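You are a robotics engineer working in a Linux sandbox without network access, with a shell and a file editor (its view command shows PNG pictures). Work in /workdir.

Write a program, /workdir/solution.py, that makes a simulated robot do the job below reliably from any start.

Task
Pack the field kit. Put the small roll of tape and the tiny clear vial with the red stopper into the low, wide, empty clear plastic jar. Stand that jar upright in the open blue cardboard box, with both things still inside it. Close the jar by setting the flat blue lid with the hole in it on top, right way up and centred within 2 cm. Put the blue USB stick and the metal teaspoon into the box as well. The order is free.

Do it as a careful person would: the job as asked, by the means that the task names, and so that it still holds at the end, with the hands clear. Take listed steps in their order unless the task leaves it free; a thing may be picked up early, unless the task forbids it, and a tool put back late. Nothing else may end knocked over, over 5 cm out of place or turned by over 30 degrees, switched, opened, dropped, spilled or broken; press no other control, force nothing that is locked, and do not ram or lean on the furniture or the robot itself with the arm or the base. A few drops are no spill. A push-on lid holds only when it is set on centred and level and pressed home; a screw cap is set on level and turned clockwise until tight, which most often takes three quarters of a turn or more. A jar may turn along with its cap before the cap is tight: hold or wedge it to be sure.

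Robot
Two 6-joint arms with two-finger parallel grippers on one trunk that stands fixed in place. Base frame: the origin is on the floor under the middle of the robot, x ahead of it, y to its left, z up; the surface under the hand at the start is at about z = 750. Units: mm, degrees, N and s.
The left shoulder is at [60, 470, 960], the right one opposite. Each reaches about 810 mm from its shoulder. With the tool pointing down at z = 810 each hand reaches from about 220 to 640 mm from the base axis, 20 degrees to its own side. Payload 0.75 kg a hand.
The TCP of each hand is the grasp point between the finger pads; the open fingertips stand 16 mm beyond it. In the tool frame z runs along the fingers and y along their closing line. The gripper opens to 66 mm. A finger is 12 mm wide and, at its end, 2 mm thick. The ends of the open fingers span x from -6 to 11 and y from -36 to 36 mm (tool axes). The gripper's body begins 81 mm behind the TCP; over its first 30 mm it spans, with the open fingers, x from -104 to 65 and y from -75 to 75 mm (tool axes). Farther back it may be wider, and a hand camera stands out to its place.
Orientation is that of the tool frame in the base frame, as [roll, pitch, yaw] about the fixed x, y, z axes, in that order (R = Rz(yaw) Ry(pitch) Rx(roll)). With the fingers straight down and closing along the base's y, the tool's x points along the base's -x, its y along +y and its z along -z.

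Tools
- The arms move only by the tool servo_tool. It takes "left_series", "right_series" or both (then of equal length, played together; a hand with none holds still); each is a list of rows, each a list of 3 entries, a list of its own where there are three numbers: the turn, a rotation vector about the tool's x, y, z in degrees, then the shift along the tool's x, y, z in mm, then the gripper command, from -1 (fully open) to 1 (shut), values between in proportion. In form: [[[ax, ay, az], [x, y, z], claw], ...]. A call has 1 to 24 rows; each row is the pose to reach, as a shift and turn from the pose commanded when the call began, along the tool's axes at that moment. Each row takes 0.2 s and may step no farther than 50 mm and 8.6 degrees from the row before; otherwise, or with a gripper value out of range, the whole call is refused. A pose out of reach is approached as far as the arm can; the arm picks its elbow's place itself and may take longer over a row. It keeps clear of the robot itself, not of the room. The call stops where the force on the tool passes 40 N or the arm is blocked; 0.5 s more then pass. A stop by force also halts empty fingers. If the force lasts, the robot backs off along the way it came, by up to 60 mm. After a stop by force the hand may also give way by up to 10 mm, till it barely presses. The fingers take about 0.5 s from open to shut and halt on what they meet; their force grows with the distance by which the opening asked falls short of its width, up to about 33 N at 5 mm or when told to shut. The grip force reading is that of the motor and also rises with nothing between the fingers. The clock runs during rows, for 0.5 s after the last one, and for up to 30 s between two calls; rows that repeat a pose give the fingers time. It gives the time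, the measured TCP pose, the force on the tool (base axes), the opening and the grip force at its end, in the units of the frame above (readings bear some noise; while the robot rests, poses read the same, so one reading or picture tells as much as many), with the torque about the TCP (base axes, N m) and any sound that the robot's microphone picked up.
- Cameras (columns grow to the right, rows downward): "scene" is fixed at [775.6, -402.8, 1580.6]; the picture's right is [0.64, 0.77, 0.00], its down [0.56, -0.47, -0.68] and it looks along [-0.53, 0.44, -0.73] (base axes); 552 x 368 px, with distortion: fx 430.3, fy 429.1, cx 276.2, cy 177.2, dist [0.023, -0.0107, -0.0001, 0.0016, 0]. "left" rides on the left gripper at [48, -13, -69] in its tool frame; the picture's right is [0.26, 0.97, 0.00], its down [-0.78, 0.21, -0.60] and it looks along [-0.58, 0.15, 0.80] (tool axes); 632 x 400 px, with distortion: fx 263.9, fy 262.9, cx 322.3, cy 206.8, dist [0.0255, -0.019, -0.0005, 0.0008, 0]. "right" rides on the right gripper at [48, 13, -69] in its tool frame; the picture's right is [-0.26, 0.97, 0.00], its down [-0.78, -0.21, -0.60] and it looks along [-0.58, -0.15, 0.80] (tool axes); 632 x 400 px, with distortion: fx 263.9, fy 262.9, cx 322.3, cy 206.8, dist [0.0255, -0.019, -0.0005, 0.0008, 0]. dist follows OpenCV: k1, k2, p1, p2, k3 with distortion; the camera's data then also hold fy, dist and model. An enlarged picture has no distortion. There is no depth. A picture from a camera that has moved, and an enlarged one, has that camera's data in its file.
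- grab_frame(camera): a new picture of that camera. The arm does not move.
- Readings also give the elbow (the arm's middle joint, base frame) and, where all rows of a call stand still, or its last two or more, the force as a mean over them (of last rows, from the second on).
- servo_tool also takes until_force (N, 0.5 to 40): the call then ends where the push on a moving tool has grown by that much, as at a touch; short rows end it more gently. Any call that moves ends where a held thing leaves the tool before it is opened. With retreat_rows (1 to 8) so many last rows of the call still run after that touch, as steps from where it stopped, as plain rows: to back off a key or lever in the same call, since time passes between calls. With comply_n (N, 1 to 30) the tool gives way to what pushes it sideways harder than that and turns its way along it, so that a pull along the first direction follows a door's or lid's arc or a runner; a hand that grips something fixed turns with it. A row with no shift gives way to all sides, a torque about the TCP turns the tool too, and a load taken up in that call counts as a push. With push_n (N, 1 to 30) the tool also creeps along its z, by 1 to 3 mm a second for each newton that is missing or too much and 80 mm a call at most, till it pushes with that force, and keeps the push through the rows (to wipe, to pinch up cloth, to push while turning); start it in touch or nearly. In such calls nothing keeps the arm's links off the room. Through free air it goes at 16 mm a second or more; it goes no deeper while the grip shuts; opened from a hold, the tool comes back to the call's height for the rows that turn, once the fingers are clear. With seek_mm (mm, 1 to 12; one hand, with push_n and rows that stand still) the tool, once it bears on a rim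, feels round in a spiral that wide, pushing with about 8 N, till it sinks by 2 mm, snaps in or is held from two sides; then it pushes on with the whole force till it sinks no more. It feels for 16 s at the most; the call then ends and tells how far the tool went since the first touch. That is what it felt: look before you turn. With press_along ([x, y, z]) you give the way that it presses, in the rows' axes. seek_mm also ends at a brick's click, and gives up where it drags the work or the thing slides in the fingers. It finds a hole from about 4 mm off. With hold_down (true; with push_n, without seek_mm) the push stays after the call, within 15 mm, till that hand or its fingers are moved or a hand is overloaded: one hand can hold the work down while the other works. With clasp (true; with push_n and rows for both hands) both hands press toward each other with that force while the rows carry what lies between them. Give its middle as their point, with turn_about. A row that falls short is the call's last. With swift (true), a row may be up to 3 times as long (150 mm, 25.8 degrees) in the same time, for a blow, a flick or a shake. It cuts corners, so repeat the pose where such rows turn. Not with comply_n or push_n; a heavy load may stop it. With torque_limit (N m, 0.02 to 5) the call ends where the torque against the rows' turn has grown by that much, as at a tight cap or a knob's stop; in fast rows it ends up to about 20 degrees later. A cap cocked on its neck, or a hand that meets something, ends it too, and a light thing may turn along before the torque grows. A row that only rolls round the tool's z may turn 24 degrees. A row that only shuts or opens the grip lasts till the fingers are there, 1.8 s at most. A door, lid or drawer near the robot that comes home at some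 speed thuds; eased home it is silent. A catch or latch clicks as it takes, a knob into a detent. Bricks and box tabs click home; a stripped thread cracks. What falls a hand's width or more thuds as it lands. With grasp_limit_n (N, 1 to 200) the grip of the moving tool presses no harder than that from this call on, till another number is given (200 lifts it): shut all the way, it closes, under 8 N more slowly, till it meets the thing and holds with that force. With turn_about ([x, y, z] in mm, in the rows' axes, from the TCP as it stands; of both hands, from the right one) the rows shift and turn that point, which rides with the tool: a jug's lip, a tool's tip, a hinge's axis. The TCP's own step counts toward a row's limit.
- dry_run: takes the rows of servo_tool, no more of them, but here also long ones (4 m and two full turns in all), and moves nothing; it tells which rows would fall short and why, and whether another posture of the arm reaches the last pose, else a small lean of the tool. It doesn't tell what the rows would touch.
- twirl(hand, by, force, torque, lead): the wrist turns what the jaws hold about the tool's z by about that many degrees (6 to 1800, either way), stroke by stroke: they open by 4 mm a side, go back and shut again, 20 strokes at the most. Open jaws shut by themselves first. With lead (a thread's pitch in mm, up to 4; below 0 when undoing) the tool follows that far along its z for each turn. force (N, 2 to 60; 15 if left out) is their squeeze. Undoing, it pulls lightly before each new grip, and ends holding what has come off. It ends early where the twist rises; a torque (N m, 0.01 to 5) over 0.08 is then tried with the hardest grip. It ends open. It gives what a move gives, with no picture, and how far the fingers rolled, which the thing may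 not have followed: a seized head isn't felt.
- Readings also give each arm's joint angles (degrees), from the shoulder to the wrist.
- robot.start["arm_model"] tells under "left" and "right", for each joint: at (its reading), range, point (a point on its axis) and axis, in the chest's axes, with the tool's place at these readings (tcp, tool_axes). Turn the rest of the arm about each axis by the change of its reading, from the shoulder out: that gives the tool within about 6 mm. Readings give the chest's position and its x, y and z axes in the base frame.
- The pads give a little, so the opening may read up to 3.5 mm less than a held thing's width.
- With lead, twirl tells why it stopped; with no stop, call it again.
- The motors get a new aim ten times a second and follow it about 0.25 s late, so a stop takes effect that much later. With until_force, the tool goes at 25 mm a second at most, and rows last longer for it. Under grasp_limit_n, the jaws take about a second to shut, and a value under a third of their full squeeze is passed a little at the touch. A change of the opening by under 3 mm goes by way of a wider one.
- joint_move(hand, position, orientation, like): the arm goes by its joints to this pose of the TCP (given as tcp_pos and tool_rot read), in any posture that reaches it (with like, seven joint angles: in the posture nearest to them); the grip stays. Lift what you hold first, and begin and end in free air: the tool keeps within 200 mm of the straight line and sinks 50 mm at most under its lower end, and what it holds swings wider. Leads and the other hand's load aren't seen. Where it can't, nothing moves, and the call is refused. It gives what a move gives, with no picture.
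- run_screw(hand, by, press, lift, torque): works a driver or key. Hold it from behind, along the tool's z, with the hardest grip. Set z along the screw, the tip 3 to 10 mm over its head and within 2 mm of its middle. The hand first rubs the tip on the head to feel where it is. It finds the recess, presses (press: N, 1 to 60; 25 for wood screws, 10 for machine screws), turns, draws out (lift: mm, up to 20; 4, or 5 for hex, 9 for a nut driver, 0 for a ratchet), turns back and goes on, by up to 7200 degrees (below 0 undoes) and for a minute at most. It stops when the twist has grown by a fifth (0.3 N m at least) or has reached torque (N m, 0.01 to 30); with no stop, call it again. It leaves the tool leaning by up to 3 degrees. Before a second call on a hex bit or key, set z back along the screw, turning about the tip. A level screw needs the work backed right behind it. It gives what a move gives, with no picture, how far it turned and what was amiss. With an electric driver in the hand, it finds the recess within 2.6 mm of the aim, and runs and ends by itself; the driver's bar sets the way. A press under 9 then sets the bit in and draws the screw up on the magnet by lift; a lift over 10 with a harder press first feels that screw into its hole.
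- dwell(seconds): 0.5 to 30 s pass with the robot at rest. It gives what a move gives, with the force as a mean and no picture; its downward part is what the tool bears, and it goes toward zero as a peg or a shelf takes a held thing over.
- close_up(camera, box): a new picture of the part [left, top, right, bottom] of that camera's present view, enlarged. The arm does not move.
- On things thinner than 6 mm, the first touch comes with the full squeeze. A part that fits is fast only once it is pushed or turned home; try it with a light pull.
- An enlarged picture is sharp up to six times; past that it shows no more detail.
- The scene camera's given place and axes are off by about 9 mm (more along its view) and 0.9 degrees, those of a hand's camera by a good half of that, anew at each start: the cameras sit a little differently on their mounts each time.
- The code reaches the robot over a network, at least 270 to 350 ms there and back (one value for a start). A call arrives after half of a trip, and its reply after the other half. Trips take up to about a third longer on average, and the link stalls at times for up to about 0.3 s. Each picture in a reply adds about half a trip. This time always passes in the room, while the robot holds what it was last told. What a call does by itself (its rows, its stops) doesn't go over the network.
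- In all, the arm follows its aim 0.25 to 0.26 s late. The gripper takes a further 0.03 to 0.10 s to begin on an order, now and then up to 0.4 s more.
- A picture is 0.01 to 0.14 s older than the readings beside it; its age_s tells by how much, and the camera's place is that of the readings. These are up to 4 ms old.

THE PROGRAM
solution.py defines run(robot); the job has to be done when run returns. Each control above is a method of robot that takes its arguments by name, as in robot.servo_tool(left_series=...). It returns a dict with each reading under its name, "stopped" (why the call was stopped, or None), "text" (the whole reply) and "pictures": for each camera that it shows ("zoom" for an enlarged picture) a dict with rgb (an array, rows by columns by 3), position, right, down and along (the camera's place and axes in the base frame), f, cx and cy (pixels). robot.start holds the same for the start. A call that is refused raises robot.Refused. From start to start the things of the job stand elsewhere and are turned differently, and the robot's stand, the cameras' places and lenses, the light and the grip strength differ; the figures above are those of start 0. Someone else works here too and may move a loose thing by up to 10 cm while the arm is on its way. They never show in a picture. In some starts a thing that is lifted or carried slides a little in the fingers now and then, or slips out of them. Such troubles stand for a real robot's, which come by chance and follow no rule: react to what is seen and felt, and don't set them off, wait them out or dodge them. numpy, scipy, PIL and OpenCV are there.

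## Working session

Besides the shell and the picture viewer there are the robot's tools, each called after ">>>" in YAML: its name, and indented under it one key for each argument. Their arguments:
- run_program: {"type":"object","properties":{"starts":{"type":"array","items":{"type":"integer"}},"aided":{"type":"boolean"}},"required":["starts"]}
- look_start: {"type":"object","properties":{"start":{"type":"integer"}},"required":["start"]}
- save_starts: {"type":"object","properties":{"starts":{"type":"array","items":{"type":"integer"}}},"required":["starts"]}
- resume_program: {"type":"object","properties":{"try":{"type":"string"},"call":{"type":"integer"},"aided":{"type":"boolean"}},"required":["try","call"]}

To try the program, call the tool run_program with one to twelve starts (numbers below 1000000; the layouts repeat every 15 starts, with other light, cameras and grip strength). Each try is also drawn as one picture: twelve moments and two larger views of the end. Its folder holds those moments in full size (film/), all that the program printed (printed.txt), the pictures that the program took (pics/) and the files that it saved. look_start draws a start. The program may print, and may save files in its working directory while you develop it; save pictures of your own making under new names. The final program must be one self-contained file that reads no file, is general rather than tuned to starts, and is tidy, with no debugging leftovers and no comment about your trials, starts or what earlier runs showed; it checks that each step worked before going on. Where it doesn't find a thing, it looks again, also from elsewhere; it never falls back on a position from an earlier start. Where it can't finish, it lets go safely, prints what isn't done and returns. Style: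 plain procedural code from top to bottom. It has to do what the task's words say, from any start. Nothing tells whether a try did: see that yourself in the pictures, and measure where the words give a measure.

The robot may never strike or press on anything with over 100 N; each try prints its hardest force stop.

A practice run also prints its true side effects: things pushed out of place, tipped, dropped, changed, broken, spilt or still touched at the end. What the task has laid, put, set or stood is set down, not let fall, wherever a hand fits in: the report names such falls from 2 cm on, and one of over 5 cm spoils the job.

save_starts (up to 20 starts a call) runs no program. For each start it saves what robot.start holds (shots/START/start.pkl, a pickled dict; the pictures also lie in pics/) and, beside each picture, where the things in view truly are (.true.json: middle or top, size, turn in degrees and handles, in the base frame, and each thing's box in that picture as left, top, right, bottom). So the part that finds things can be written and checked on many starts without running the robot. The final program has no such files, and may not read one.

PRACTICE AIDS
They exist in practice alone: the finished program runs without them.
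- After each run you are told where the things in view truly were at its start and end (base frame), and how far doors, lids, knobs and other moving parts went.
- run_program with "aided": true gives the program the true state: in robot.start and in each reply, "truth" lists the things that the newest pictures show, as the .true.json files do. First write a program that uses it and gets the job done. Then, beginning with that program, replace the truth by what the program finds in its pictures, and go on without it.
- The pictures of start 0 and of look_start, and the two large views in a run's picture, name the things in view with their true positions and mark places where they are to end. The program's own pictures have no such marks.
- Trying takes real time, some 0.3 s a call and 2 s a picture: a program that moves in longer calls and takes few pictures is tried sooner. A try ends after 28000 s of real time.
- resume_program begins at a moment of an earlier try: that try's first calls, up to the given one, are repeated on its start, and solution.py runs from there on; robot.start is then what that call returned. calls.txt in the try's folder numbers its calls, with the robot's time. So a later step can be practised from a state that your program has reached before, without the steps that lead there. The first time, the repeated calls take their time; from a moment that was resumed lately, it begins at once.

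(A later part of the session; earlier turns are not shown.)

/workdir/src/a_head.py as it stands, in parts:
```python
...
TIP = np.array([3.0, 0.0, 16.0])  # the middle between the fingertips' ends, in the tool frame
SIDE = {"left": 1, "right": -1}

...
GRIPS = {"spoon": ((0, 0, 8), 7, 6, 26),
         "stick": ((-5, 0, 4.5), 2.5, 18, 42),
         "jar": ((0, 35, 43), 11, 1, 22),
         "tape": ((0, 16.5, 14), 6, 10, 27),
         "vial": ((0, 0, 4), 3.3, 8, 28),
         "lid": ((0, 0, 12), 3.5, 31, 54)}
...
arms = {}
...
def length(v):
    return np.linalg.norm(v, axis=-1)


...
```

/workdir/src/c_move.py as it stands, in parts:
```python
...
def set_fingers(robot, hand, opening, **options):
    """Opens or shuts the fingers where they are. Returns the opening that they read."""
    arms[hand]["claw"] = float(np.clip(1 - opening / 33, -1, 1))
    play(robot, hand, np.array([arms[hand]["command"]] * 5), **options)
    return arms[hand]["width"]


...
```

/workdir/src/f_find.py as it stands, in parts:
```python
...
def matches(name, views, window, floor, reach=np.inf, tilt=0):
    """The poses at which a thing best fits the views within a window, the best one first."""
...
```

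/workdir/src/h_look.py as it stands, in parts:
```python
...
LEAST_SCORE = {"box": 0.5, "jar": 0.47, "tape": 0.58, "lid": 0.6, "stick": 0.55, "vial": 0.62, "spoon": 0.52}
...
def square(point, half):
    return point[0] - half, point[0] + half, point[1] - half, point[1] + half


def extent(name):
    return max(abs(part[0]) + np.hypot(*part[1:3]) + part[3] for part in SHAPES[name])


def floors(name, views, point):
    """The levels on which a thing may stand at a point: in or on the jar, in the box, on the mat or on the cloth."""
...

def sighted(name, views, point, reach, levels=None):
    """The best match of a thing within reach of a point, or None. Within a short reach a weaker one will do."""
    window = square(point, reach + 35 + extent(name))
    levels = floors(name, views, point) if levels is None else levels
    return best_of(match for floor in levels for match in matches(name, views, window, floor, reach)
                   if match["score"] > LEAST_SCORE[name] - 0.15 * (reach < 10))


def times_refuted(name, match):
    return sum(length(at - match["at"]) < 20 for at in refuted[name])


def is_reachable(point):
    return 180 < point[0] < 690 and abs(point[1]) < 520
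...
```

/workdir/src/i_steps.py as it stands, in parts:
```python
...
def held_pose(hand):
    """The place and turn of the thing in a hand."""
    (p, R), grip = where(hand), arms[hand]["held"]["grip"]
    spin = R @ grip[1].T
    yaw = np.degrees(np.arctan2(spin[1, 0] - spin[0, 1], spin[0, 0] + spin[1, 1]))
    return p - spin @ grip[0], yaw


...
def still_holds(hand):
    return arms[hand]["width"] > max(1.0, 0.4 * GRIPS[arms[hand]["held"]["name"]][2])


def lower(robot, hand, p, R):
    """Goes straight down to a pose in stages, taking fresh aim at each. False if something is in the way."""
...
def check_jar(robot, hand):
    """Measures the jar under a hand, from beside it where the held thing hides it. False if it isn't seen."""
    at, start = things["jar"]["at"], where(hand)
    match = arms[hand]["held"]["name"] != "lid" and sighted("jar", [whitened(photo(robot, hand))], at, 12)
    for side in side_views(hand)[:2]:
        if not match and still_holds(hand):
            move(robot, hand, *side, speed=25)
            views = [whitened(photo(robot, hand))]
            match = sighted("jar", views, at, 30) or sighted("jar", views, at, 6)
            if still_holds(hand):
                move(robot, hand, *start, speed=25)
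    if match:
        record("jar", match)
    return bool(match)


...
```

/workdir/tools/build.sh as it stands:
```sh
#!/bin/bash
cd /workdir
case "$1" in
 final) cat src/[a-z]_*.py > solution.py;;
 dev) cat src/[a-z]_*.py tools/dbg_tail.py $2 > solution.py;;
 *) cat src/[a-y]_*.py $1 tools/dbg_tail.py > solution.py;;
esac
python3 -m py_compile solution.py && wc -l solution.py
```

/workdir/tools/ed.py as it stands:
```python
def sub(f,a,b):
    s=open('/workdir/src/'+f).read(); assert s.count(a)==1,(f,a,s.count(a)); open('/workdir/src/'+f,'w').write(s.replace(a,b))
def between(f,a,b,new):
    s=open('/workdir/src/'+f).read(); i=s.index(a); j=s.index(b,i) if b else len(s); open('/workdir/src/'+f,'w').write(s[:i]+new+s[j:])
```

```bash
cd /workdir/tools && cat > e1_tmp.py <<'EOF'
from ed import *
sub('i_steps.py','''    return arms[hand]["width"] > max(1.0, 0.4 * GRIPS[arms[hand]["held"]["name"]][2])
''','''    """Whether the thing is still in the hand, if only by its thin side."""
    return arms[hand]["width"] > max(EMPTY, GRIPS[arms[hand]["held"]["name"]][2] / 2 - 2.5)
''')
sub('i_steps.py','''    if still_holds(hand):
        at, yaw = held_pose(hand)
        lower(''','''    if set_fingers(robot, hand, 0) > EMPTY:
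        at, yaw = held_pose(hand)
        lower(''')
sub('a_head.py','''SIDE = {"left": 1''','''EMPTY = 0.9  # shut fingers that read a smaller opening hold nothing
SIDE = {"left": 1''')
between('h_look.py','def sighted(','def times_refuted','''def sighted(name, views, point, reach, levels=None):
    """The best match of a thing within reach of a point, the nearer one of two that are much alike. Or None.

    Within a short reach a weaker match will do.
    """
    window = square(point, reach + 35 + extent(name))
    levels = floors(name, views, point) if levels is None else levels
    found = [match for floor in levels for match in matches(name, views, window, floor, reach)
             if match["score"] > LEAST_SCORE[name] - 0.15 * (reach < 10)]
    return max(found, key=lambda match: match["score"] - length((match["at"] - point)[:2]) / 250, default=None)


''')
EOF
python3 e1_tmp.py && rm e1_tmp.py && cd .. && tools/build.sh dev tools/trace.py && awk 'length>120{print FILENAME": "FNR": "length}' src/*.py; grep -h "pick_up jar .* True" runs/02*/trace.txt | awk '{print $NF}' | sort | uniq -c | sort -k2 | head -5; sed -n '/> pack stick/,/> pack jar/p' runs/026_start260/trace.txt | cut -c1-130; sed -n '/> pack spoon/,/> pack stick/p' runs/021_start95/trace.txt | cut -c1-130
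```

```text
1640 solution.py
      1 w2.1
      1 w2.2
      4 w2.3
      3 w2.4
      2 w2.5
> pack stick call 94
 plan stick = cost 108 left lean 29 tip 12 y332 
 plan stick = cost 1 left lean 0 tip 0 y332 
 sighted stick = 0.84 [395.5 127.5 750.0] y332 d[0.0 0.0 0.0] v34
 lower left = True w42.1 miss[-0.8  0.7 -0.8]
 sighted stick = 0.88 [394.8 127.5 750.0] y332 d[-0.8  0.0  0.0] v35
 lower left = True w42.1 miss[-0.2 -0.2  1.1]
 pick_up stick left = True w16.7
 > put_aside left call 112
  best_end left = [320.0   0.0 750.0] y240 
  lower left = True w16.7 miss[ 0.7 -1.5  3.7]
  let_go left = None w66.0
> pack stick call 126
 plan stick = cost 6 right lean -10 tip 0 y-120 
 sighted stick = 0.83 [319.3  -1.3 750.0] y240 d[-1.5  0.3 -3.7] v36
 lower right = True w41.9 miss[-0.1 -1.9 -2.6]
 sighted stick = 0.84 [319.0  -1.1 750.0] y240 d[-0.2  0.2  0.0] v37
 lower right = True w41.9 miss[0.6 0.2 3.1]
 pick_up stick right = True w17.2
 best_end right = [ 342.8 -224.7  752.0] y317 
 sighted stick = 0.68 [ 343.5 -226.6  828.3] y319 d[ 0.0 -0.8  0.0] v39
 lower right = True w16.9 miss[1.1 0.9 5.1]
 let_go right = None w65.6
 take_home right = True 
 sighted stick = 0.86 [ 344.8 -224.7  752.0] y317 d[ 0.8 -1.0 -5.1] v41
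> pack jar call 165
> pack spoon call 61
 plan spoon = cost 1 right lean -5 tip 0 y264 
 sighted spoon = 0.81 [ 282.5 -351.2  750.0] y265 d[0.5 5.8 0.0] v28
 lower right = True w26.2 miss[0.6 0.1 0.3]
 sighted spoon = 0.46 [ 285.2 -351.2  750.0] y93 d[2.8 0.0 0.0] v29
 pick_up spoon right = False w65.8
> pack spoon call 73
 plan spoon = cost 1 right lean -5 tip 0 y265 
 sighted spoon = 0.78 [ 282.2 -351.2  750.0] y265 d[-0.2  0.0  0.0] v30
 lower right = True w25.9 miss[ 0.6 -1.0 -0.8]
 sighted spoon = 0.50 [ 285.5 -352.8  750.0] y93 d[ 3.2 -1.5  0.0] v31
 lower right = True w25.9 miss[-0.1  0.7 -0.3]
 pick_up spoon right = True w5.4
 best_end right = [ 318.9 -184.4  752.0] y233 
 sighted spoon = None  v33
 lower right = True w5.4 miss[ 0.8 -1.1  0.4]
 let_go right = None w65.9
 take_home right = True 
 sighted spoon = 0.93 [ 322.2 -183.2  752.0] y235 d[ 2.5  2.2 -0.4] v35
> pack stick call 104
```

```bash
cd /workdir && wc -l src/*.py && cat tools/build.sh && ls runs | tail -20
```

```text
  157 src/a_head.py
   99 src/b_cam.py
  168 src/c_move.py
  164 src/d_cal.py
  279 src/f_find.py
  189 src/g_plan.py
  203 src/h_look.py
  249 src/i_steps.py
   19 src/y_begin.py
   39 src/z_run.py
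 1566 total
#!/bin/bash
cd /workdir
case "$1" in
 final) cat src/[a-z]_*.py > solution.py;;
 dev) cat src/[a-z]_*.py tools/dbg_tail.py $2 > solution.py;;
 *) cat src/[a-y]_*.py $1 tools/dbg_tail.py > solution.py;;
esac
python3 -m py_compile solution.py && wc -l solution.py
021_start92
021_start93
021_start94
021_start95
021_start96
021_start97
021_start98
021_start99
026_start203
026_start204
026_start213
026_start218
026_start241
026_start245
026_start247
026_start251
026_start260
026_start264
026_start267
026_start88
```

```bash
cd /workdir && cat src/a_head.py src/b_cam.py src/c_move.py
```

```text
"""Packs the field kit: jar into the box, tape and vial into the jar, stick and spoon into the box, lid on the jar.

The arms and cameras are first calibrated against each other on the triangles of the tablecloth. After that every
thing is found by fitting its shape in the pictures, looked at again just before it is gripped and while it is held,
and checked where it has been set down. Units are mm and degrees, places are in the base frame.
"""
import contextlib
import functools
import itertools

import cv2
import numpy as np
from scipy.optimize import least_squares
from scipy.spatial import cKDTree
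from scipy.spatial.transform import Rotation

TABLE = 750.0
CARRY = TABLE + 75  # the level of a thing's underside while it is carried
CLEAR = TABLE + 100  # the least level of the fingertips while they travel open
WORK_AREA = (150, 780, -560, 560)
UP = np.array([0.0, 0.0, 1.0])
TIP = np.array([3.0, 0.0, 16.0])  # the middle between the fingertips' ends, in the tool frame
EMPTY = 0.9  # shut fingers that read a smaller opening hold nothing
SIDE = {"left": 1, "right": -1}

# Each part of a thing is an upright prism over a rounded rectangle, given in the thing's own frame:
# middle along x, half length and half width without the rounding, radius of the rounding, height.
SHAPES = {"box": [(0, 100, 60, 0, 52)],
          "jar": [(0, 0, 0, 36, 50)],
          "tape": [(0, 0, 0, 21.5, 18)],
          "lid": [(0, 0, 0, 38, 8), (0, 0, 0, 15.5, 15)],
          "vial": [(0, 20.5, 0, 4.5, 9)],
          "stick": [(0, 21, 0, 9, 9)],
          "spoon": [(47, 8, 0, 14.5, 10), (-20, 45, 0, 5, 14)]}
WALL = {"box": 4, "jar": 2}

# Where the pads bear in the thing's frame, how much lower the fingertips end, the width held, the opening for it.
GRIPS = {"spoon": ((0, 0, 8), 7, 6, 26),
         "stick": ((-5, 0, 4.5), 2.5, 18, 42),
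         "jar": ((0, 35, 43), 11, 1, 22),
         "tape": ((0, 16.5, 14), 6, 10, 27),
         "vial": ((0, 0, 4), 3.3, 8, 28),
         "lid": ((0, 0, 12), 3.5, 31, 54)}
HOME = {"spoon": "box", "stick": "box", "jar": "box", "tape": "jar", "vial": "jar", "lid": "jar"}

# What is learnt while the program runs.
arms = {}
scene = {}
things = {}  # place, turn, and tilt about its own y axis of each thing that is known to be somewhere
set_by_hand = set()  # the things that have been set down, not dropped, where they are
refuted = {name: [] for name in SHAPES}  # the places where a thing was thought to be and then was not
blocked = {name: [] for name in HOME}  # the places where a thing could not be set down
fallen = {}  # for each thing that has slipped from the fingers and may lie askew, where that was noticed
lost = set()  # the things that a search of the whole table did not find


# ---------------------------------------------------------------- geometry

def turn(axis, degrees):
    """Rotation matrices about the base axis 0, 1 or 2, for one angle or an array of them."""
    a = np.radians(np.asarray(degrees, float))
    i, j = (axis + 1) % 3, (axis + 2) % 3
    R = np.zeros(a.shape + (3, 3))
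    R[..., axis, axis] = 1
    R[..., i, i] = R[..., j, j] = np.cos(a)
    R[..., j, i] = np.sin(a)
    R[..., i, j] = -np.sin(a)
    return R


def from_vector(degrees):
    return Rotation.from_rotvec(degrees, degrees=True).as_matrix()


def to_vector(R):
    return Rotation.from_matrix(R).as_rotvec(degrees=True)


def length(v):
    return np.linalg.norm(v, axis=-1)


def bearing(v):
    return np.degrees(np.arctan2(v[..., 1], v[..., 0]))


def wrap(degrees):
    return (degrees + 180) % 360 - 180


def shoulder(hand):
    return np.array([60.0, 470.0 * SIDE[hand], 960.0])


def forward(hand, q):
    """TCP and tool axes for the joint angles: heading, shoulder, elbow, forearm roll, wrist pitch, tool roll."""
    q = np.asarray(q, float)
    upper = turn(2, q[..., 0]) @ turn(1, q[..., 1])
    fore = upper @ turn(1, q[..., 2] - 90)
    R = fore @ turn(0, q[..., 3]) @ turn(1, q[..., 4]) @ turn(0, q[..., 5]) @ turn(1, 90)
    return shoulder(hand) + upper @ [60.0, 0.0, 300.0] + 300 * fore[..., 0] + 200 * R[..., 2], R


def inverse(hand, p, R):
    """Joint angles, elbow up, for TCP poses. Beyond its reach the arm comes out stretched."""
    wrist = p - 200 * R[..., 2] - shoulder(hand)
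    upper, bend, d = np.hypot(60, 300), np.degrees(np.arctan2(60, 300)), length(wrist)
    elbow = np.degrees(np.arccos(np.clip((d * d - upper ** 2 - 300 ** 2) / (600 * upper), -1, 1)))
    lift = np.degrees(np.arccos(np.clip((d * d + upper ** 2 - 300 ** 2) / (2 * d * upper), -1, 1)))
    q = [bearing(wrist), np.degrees(np.arccos(wrist[..., 2] / d)) - lift - bend, elbow + bend]
    M = np.swapaxes(turn(2, q[0]) @ turn(1, q[1] + q[2] - 90), -1, -2) @ R @ turn(1, -90)
    q += [np.degrees(np.arctan2(M[..., 1, 0], -M[..., 2, 0])), np.degrees(np.arccos(np.clip(M[..., 0, 0], -1, 1))),
          np.degrees(np.arctan2(M[..., 0, 1], M[..., 0, 2]))]
    return np.stack(q, -1)


def true_tool(hand, q, error):
    """The true TCP and tool axes at the joint readings q.

    error holds the offsets of the six joints, the shift (3) and tilt (2) of the arm's foot, and the shift (3) and
    turn (3) of the camera on its mount.
    """
    tcp, tool = forward(hand, q + error[:6])
    tilt = from_vector([error[9], error[10], 0])
    return shoulder(hand) + error[6:9] + (tcp - shoulder(hand)) @ tilt.T, tilt @ tool


def joints_for(hand, p, R):
    """The joint readings at which the tool is truly at these poses."""
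    error = arms[hand]["error"]
    tilt = from_vector([error[9], error[10], 0])
    return inverse(hand, (p - shoulder(hand) - error[6:9]) @ tilt + shoulder(hand), tilt.T @ R) - error[:6]


def corner_gap(aside, above):
    """The signed distance from an upright solid, from how far a point is beside it and above it."""
    return np.where((aside > 0) & (above > 0), np.hypot(aside, above), np.maximum(aside, above))


def within_reach(hand, q, opening=66):
    """Whether joint readings are within their ranges and keep the hand off the robot's base and shoulder."""
    hull = [[x, y, z] for x in (-104, -50, 10, 71) for y in (-24, 24) for z in (-81, -100)]
    for back in (0, 11, 22, 33, 44, 55, 68, 97):
        half = min(37, 8 + 0.43 * back)
        hull += [[x, y * (opening / 2 + half), 16 - back] for x in (-half, half) for y in (-1, 1)]
    tcp, tool = forward(hand, q)
    points = tcp[..., None, :] + hull @ np.swapaxes(tool, -1, -2)
    gap = np.minimum(corner_gap(points[..., 0] - 167, points[..., 2] - 840),
                     corner_gap(length((points - shoulder(hand))[..., :2]) - 80, points[..., 2] - 950))
    return np.all((q > [-120, -60, 30, -80, 14, -168]) & (q < [120, 66, 168, 80, 118, 168]), -1) & (gap.min(-1) > 5)


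def pointing(heading, lean=0.0, spin=0.0):
    """Tool axes with the fingers down, their ends leaning toward the heading, spun about their own axis."""
    return turn(2, heading) @ turn(1, -np.asarray(lean, float)) @ turn(2, spin) @ turn(1, 180)


# ---------------------------------------------------------------- cameras

def as_given(picture):
    """A view: the picture with its lens and with the camera's place as the robot gives it."""
    R = Rotation.from_matrix(np.array([picture[k] for k in ("right", "down", "along")], float).T).as_matrix()
    K = np.array([[picture["f"], 0, picture["cx"]], [0, picture.get("fy", picture["f"]), picture["cy"]], [0, 0, 1.0]])
    return {"rgb": picture["rgb"], "K": K, "dist": np.array(picture.get("dist", np.zeros(5)), float),
            "p": np.array(picture["position"], float), "R": R}


def read_joints(hand, view):
    """The joint readings at which a hand's view, as given, was taken."""
    p, R = arms[hand]["mount"]
    tool = view["R"] @ R.T
    return inverse(hand, view["p"] - tool @ p, tool)


def hand_camera(hand, q, error):
    """True place and axes of a hand's camera at the joint readings q."""
    tcp, tool = true_tool(hand, q, error)
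    p, R = arms[hand]["mount"]
    return tcp + tool @ (p + error[11:14]), tool @ from_vector(error[14:17]) @ R


def scene_camera(error):
    return scene["p"] + error[:3], from_vector(error[3:]) @ scene["R"]


def corrected(camera, picture):
    view = as_given(picture)
    view["camera"] = camera
    if camera == "scene":
        view["p"], view["R"] = scene_camera(scene["error"])
    else:
        view["q"], view["width"] = read_joints(camera, view), arms[camera]["width"]
        view["p"], view["R"] = hand_camera(camera, view["q"], arms[camera]["error"])
    return view


def photo(robot, camera):
    return corrected(camera, robot.grab_frame(camera=camera)["pictures"][camera])


def enlarged(robot, camera, box):
    return corrected(camera, robot.close_up(camera=camera, box=[int(v) for v in box])["pictures"]["zoom"])


def scene_tiles(robot):
    """Threefold enlargements of all parts of the scene picture that show the work area."""
    height, width = scene["view"]["rgb"].shape[:2]
    uv = project(scene["view"], grid(WORK_AREA, TABLE, 20))
    boxes = [[(width - 6) * i / 3, (height - 4) * j / 3, (width - 6) * (i + 1) / 3 + 6, (height - 4) * (j + 1) / 3 + 4]
             for j in range(3) for i in range(3)]
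    return [enlarged(robot, "scene", b) for b in boxes if np.all((uv > b[:2]) & (uv < b[2:]), -1).sum() > 3]


def project(view, points):
    """Pixels of points; those far outside the lens's field land far outside the picture."""
    d = (np.asarray(points, float) - view["p"]) @ view["R"]
    x, y = d[..., 0] / np.maximum(d[..., 2], 1e-3), d[..., 1] / np.maximum(d[..., 2], 1e-3)
    k1, k2, p1, p2 = view["dist"][:4]
    r2 = x * x + y * y
    g = 1 + k1 * r2 + k2 * r2 * r2
    uv = np.stack([x * g + 2 * p1 * x * y + p2 * (r2 + 2 * x * x), y * g + 2 * p2 * x * y + p1 * (r2 + 2 * y * y)], -1)
    return np.where((r2 < 3)[..., None], uv * view["K"].diagonal()[:2] + view["K"][:2, 2], -9999)


def in_picture(view, uv, margin=0):
    height, width = view["rgb"].shape[:2]
    return np.all((uv >= margin) & (uv <= [width - 1 - margin, height - 1 - margin]), -1)


def on_level(p, rays, z):
    """Where rays from the point p meet the level z."""
    return p + rays * ((z - p[..., 2]) / np.minimum(rays[..., 2], -1e-3))[..., None]


def grid(window, z, step=1.0):
    """Points on the level z over a window (x from, x to, y from, y to); rows run along x."""
    x, y = np.meshgrid(np.arange(window[0], window[1], step), np.arange(window[2], window[3], step), indexing="ij")
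    return np.stack([x, y, np.full_like(x, z)], -1)


def sample(views, points):
    """The colours at an array of points (rows by columns by 3), and where any of the views holds them."""
    colours = np.zeros(points.shape, np.float32)
    seen = np.zeros(points.shape[:2], bool)
    for view in views:
        uv = project(view, points).astype(np.float32)
        inside = in_picture(view, uv)
        colours[inside] = cv2.remap(view["rgb"], uv[..., 0], uv[..., 1], cv2.INTER_LINEAR)[inside]
        seen |= inside
    return colours, seen


def disc(diameter):
    return cv2.getStructuringElement(cv2.MORPH_ELLIPSE, (diameter, diameter))


# ---------------------------------------------------------------- moving the soft arms

def note(reply):
    """Keeps the readings of a reply."""
    for hand, arm in arms.items():
        arm["read"] = (np.array(reply[hand + "_tcp_pos"], float),
                       Rotation.from_euler("xyz", reply[hand + "_tool_rot"], degrees=True).as_matrix())
        arm["q"] = inverse(hand, *arm["read"])
        arm["width"] = reply[hand + "_grip_width"]


def where(hand):
    return true_tool(hand, arms[hand]["q"], arms[hand]["error"])


def go_by_joints(robot, hand, p, R):
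    """An absolute command, after which the commanded pose is known again."""
    angles = Rotation.from_matrix(R).as_euler("xyz", degrees=True)
    note(robot.joint_move(hand=hand, position=[float(v) for v in p], orientation=[float(v) for v in angles]))
    arms[hand].update(command=inverse(hand, p, R), lost=False)


def regain_command(robot, hand):
    """After a stop the commanded pose is only roughly known. In free air it is set anew."""
    p, R = where(hand)
    if arms[hand]["lost"] and (p + R @ TIP)[2] > CARRY - 5:
        with contextlib.suppress(robot.Refused):
            go_by_joints(robot, hand, *forward(hand, arms[hand]["command"]))


def in_short_steps(hand, commands):
    """Puts further commands between those that lie too far apart for one row."""
    commands = np.vstack([arms[hand]["command"], commands])
    ps, Rs = forward(hand, commands)
    steps = np.maximum(length(np.diff(ps, axis=0)) / 45, length(to_vector(Rs[1:] @ np.swapaxes(Rs[:-1], 1, 2))) / 8)
    return np.vstack([np.linspace(a, b, int(n) + 2)[1:] for a, b, n in zip(commands, commands[1:], steps)])


def play(robot, hand, commands, **options):
    """Sends joint commands as rows of tool poses. False if the arm was stopped or fell short."""
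    arm = arms[hand]
    commands = in_short_steps(hand, commands)
    for first in range(0, len(commands), 24):
        p0, R0 = forward(hand, arm["command"])
        ps, Rs = forward(hand, commands[first:first + 24])
        rows = [[to_vector(R0.T @ R).tolist(), ((p - p0) @ R0).tolist(), arm["claw"]] for p, R in zip(ps, Rs)]
        reply = robot.servo_tool(**{hand + "_series": rows}, **options)
        note(reply)
        arm["command"] = commands[first:first + 24][-1]
        if reply["stopped"] or "out of reach" in reply["text"]:
            arm.update(command=arm["q"] - arm["lag"].mean(0), lost=True)
            return False
    return True


def eased(rows):
    t = np.linspace(0, 1, int(max(2, np.ceil(1.5 * rows))) + 1)[1:, None]
    return t * t * (3 - 2 * t)


def straight_path(hand, q0, p, R, speed):
    """Joint readings, one set for each row, that take the wrist straight to its goal and keep a held thing level."""
    p0, R0 = true_tool(hand, q0, arms[hand]["error"])
    change = joints_for(hand, p, R) - q0
    rough_yaw = change[0] - change[5]
    twist = R @ R0.T
    yaw = rough_yaw + wrap(np.degrees(np.arctan2(twist[1, 0] - twist[0, 1], twist[0, 0] + twist[1, 1])) - rough_yaw)
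    tilt = to_vector(turn(2, -yaw) @ twist)
    t = eased(max(length(p - p0) / speed, np.hypot(yaw, length(tilt)) / min(6, speed / 3)))
    Rs = turn(2, yaw * t[:, 0]) @ from_vector(t * tilt) @ R0
    swing = 200 * (Rs[..., 2] - R0[:, 2] - t * (R[:, 2] - R0[:, 2])) * [1, 1, 0]
    return joints_for(hand, p0 + t * (p - p0) + swing, Rs)


def joint_path(hand, p, R):
    """Joint readings that go evenly to a pose, raised where the tool would dip on the way."""
    q0, p0 = arms[hand]["q"], where(hand)[0]
    change = joints_for(hand, p, R) - q0
    t = eased(max(length(p - p0) / 35, length(change[3:]) / 7))
    ps, Rs = true_tool(hand, q0 + t * change, arms[hand]["error"])
    ps[:, 2] = np.maximum(ps[:, 2], min(p[2], p0[2]))
    return joints_for(hand, ps, Rs)


def follow(robot, hand, path, touching):
    """Leads each joint by the lag that its friction causes, and ends with the commands that keep it at rest."""
    arm = arms[hand]
    resting = arm["lag"].mean(0)
    lag, way, last, commands = arm["q"] - arm["command"], np.zeros(6), arm["q"], []
    for q in path:
        moving = np.abs(q - last) > 0.04
        way = np.where(moving, np.sign(q - last), way)
        last = np.where(moving, q, last)
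        wanted = np.where(way > 0, arm["lag"][0], np.where(way < 0, arm["lag"][1], lag))
        lag = lag + np.clip(wanted - lag, -1.2, 1.2)
        commands.append(q - lag)
    commands += [path[-1] - wanted] * 3 + [path[-1] - resting]
    moved = np.abs(path[-1] - path[max(0, len(path) - 6)]) + np.abs(path[-1] - arm["q"]) / 4 > 0.3
    if not play(robot, hand, np.array(commands)):
        return False
    short = arm["q"] - path[-1]
    if not touching and np.abs(short).max() < 1.2:
        arm["lag"] += 0.4 * short * moved * [way > 0, way < 0]
    return True


def move(robot, hand, p, R, speed=35.0, within=None, touching=False):
    """Takes the tool truly to a pose, at up to speed mm a row. Returns how far it ends from there."""
    for _ in range(4):
        regain_command(robot, hand)
        if not follow(robot, hand, straight_path(hand, arms[hand]["q"], p, R, speed), touching):
            break
        if within is None or length(where(hand)[0] - p) < within:
            break
    return length(where(hand)[0] - p)


def rise(robot, hand, z, speed=20.0):
    """Lifts the tool straight up, if its fingertips are under the level z."""
    p, R = where(hand)
    missing = z - (p + R @ TIP)[2]
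    if missing > 5:
        move(robot, hand, p + missing * UP, R, speed)


def travel(robot, hand, p, R):
    """Takes an empty hand to a pose high over the things on the table."""
    rise(robot, hand, CLEAR)
    regain_command(robot, hand)
    follow(robot, hand, joint_path(hand, p, R), False)


def set_fingers(robot, hand, opening, **options):
    """Opens or shuts the fingers where they are. Returns the opening that they read."""
    arms[hand]["claw"] = float(np.clip(1 - opening / 33, -1, 1))
    play(robot, hand, np.array([arms[hand]["command"]] * 5), **options)
    return arms[hand]["width"]


def hidden_share(hand, p, R):
    """The share of the work area that an arm hides from the scene camera, with its tool at a pose."""
    q = inverse(hand, p, R)
    elbow = shoulder(hand) + turn(2, q[0]) @ turn(1, q[1]) @ [60.0, 0.0, 300.0]
    joints = np.array([shoulder(hand), elbow, p - 200 * R[:, 2], p])
    links = np.linspace(joints[:-1], joints[1:], 9).reshape(-1, 3) - scene["p"]
    rays = grid(WORK_AREA, TABLE, 20) - scene["p"]
    along = rays / length(rays)[..., None] @ links.T
    return (length(links) ** 2 - along ** 2 < 70 ** 2).any(-1).mean()


def parking_poses(hand):
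    """Where an arm may wait, drawn in or swung outward. The pose that hides the least of the table comes first."""
    poses = [(shoulder(hand) + turn(2, heading * SIDE[hand]) @ [reach, 0, 0], pointing(heading * SIDE[hand]))
             for heading, reach in ((0, 170), (60, 170), (60, 320))]
    return [poses[k] for k in np.argsort([hidden_share(hand, *pose) + 0.01 * k for k, pose in enumerate(poses)])]


def park(robot, hand, choice=0):
    p, R = arms[hand]["parking"][choice]
    if length(where(hand)[0] - p) > 60:
        travel(robot, hand, p, R)


def make_way(robot, hand):
    """Parks the other arm."""
    park(robot, "left" if hand == "right" else "right")
```

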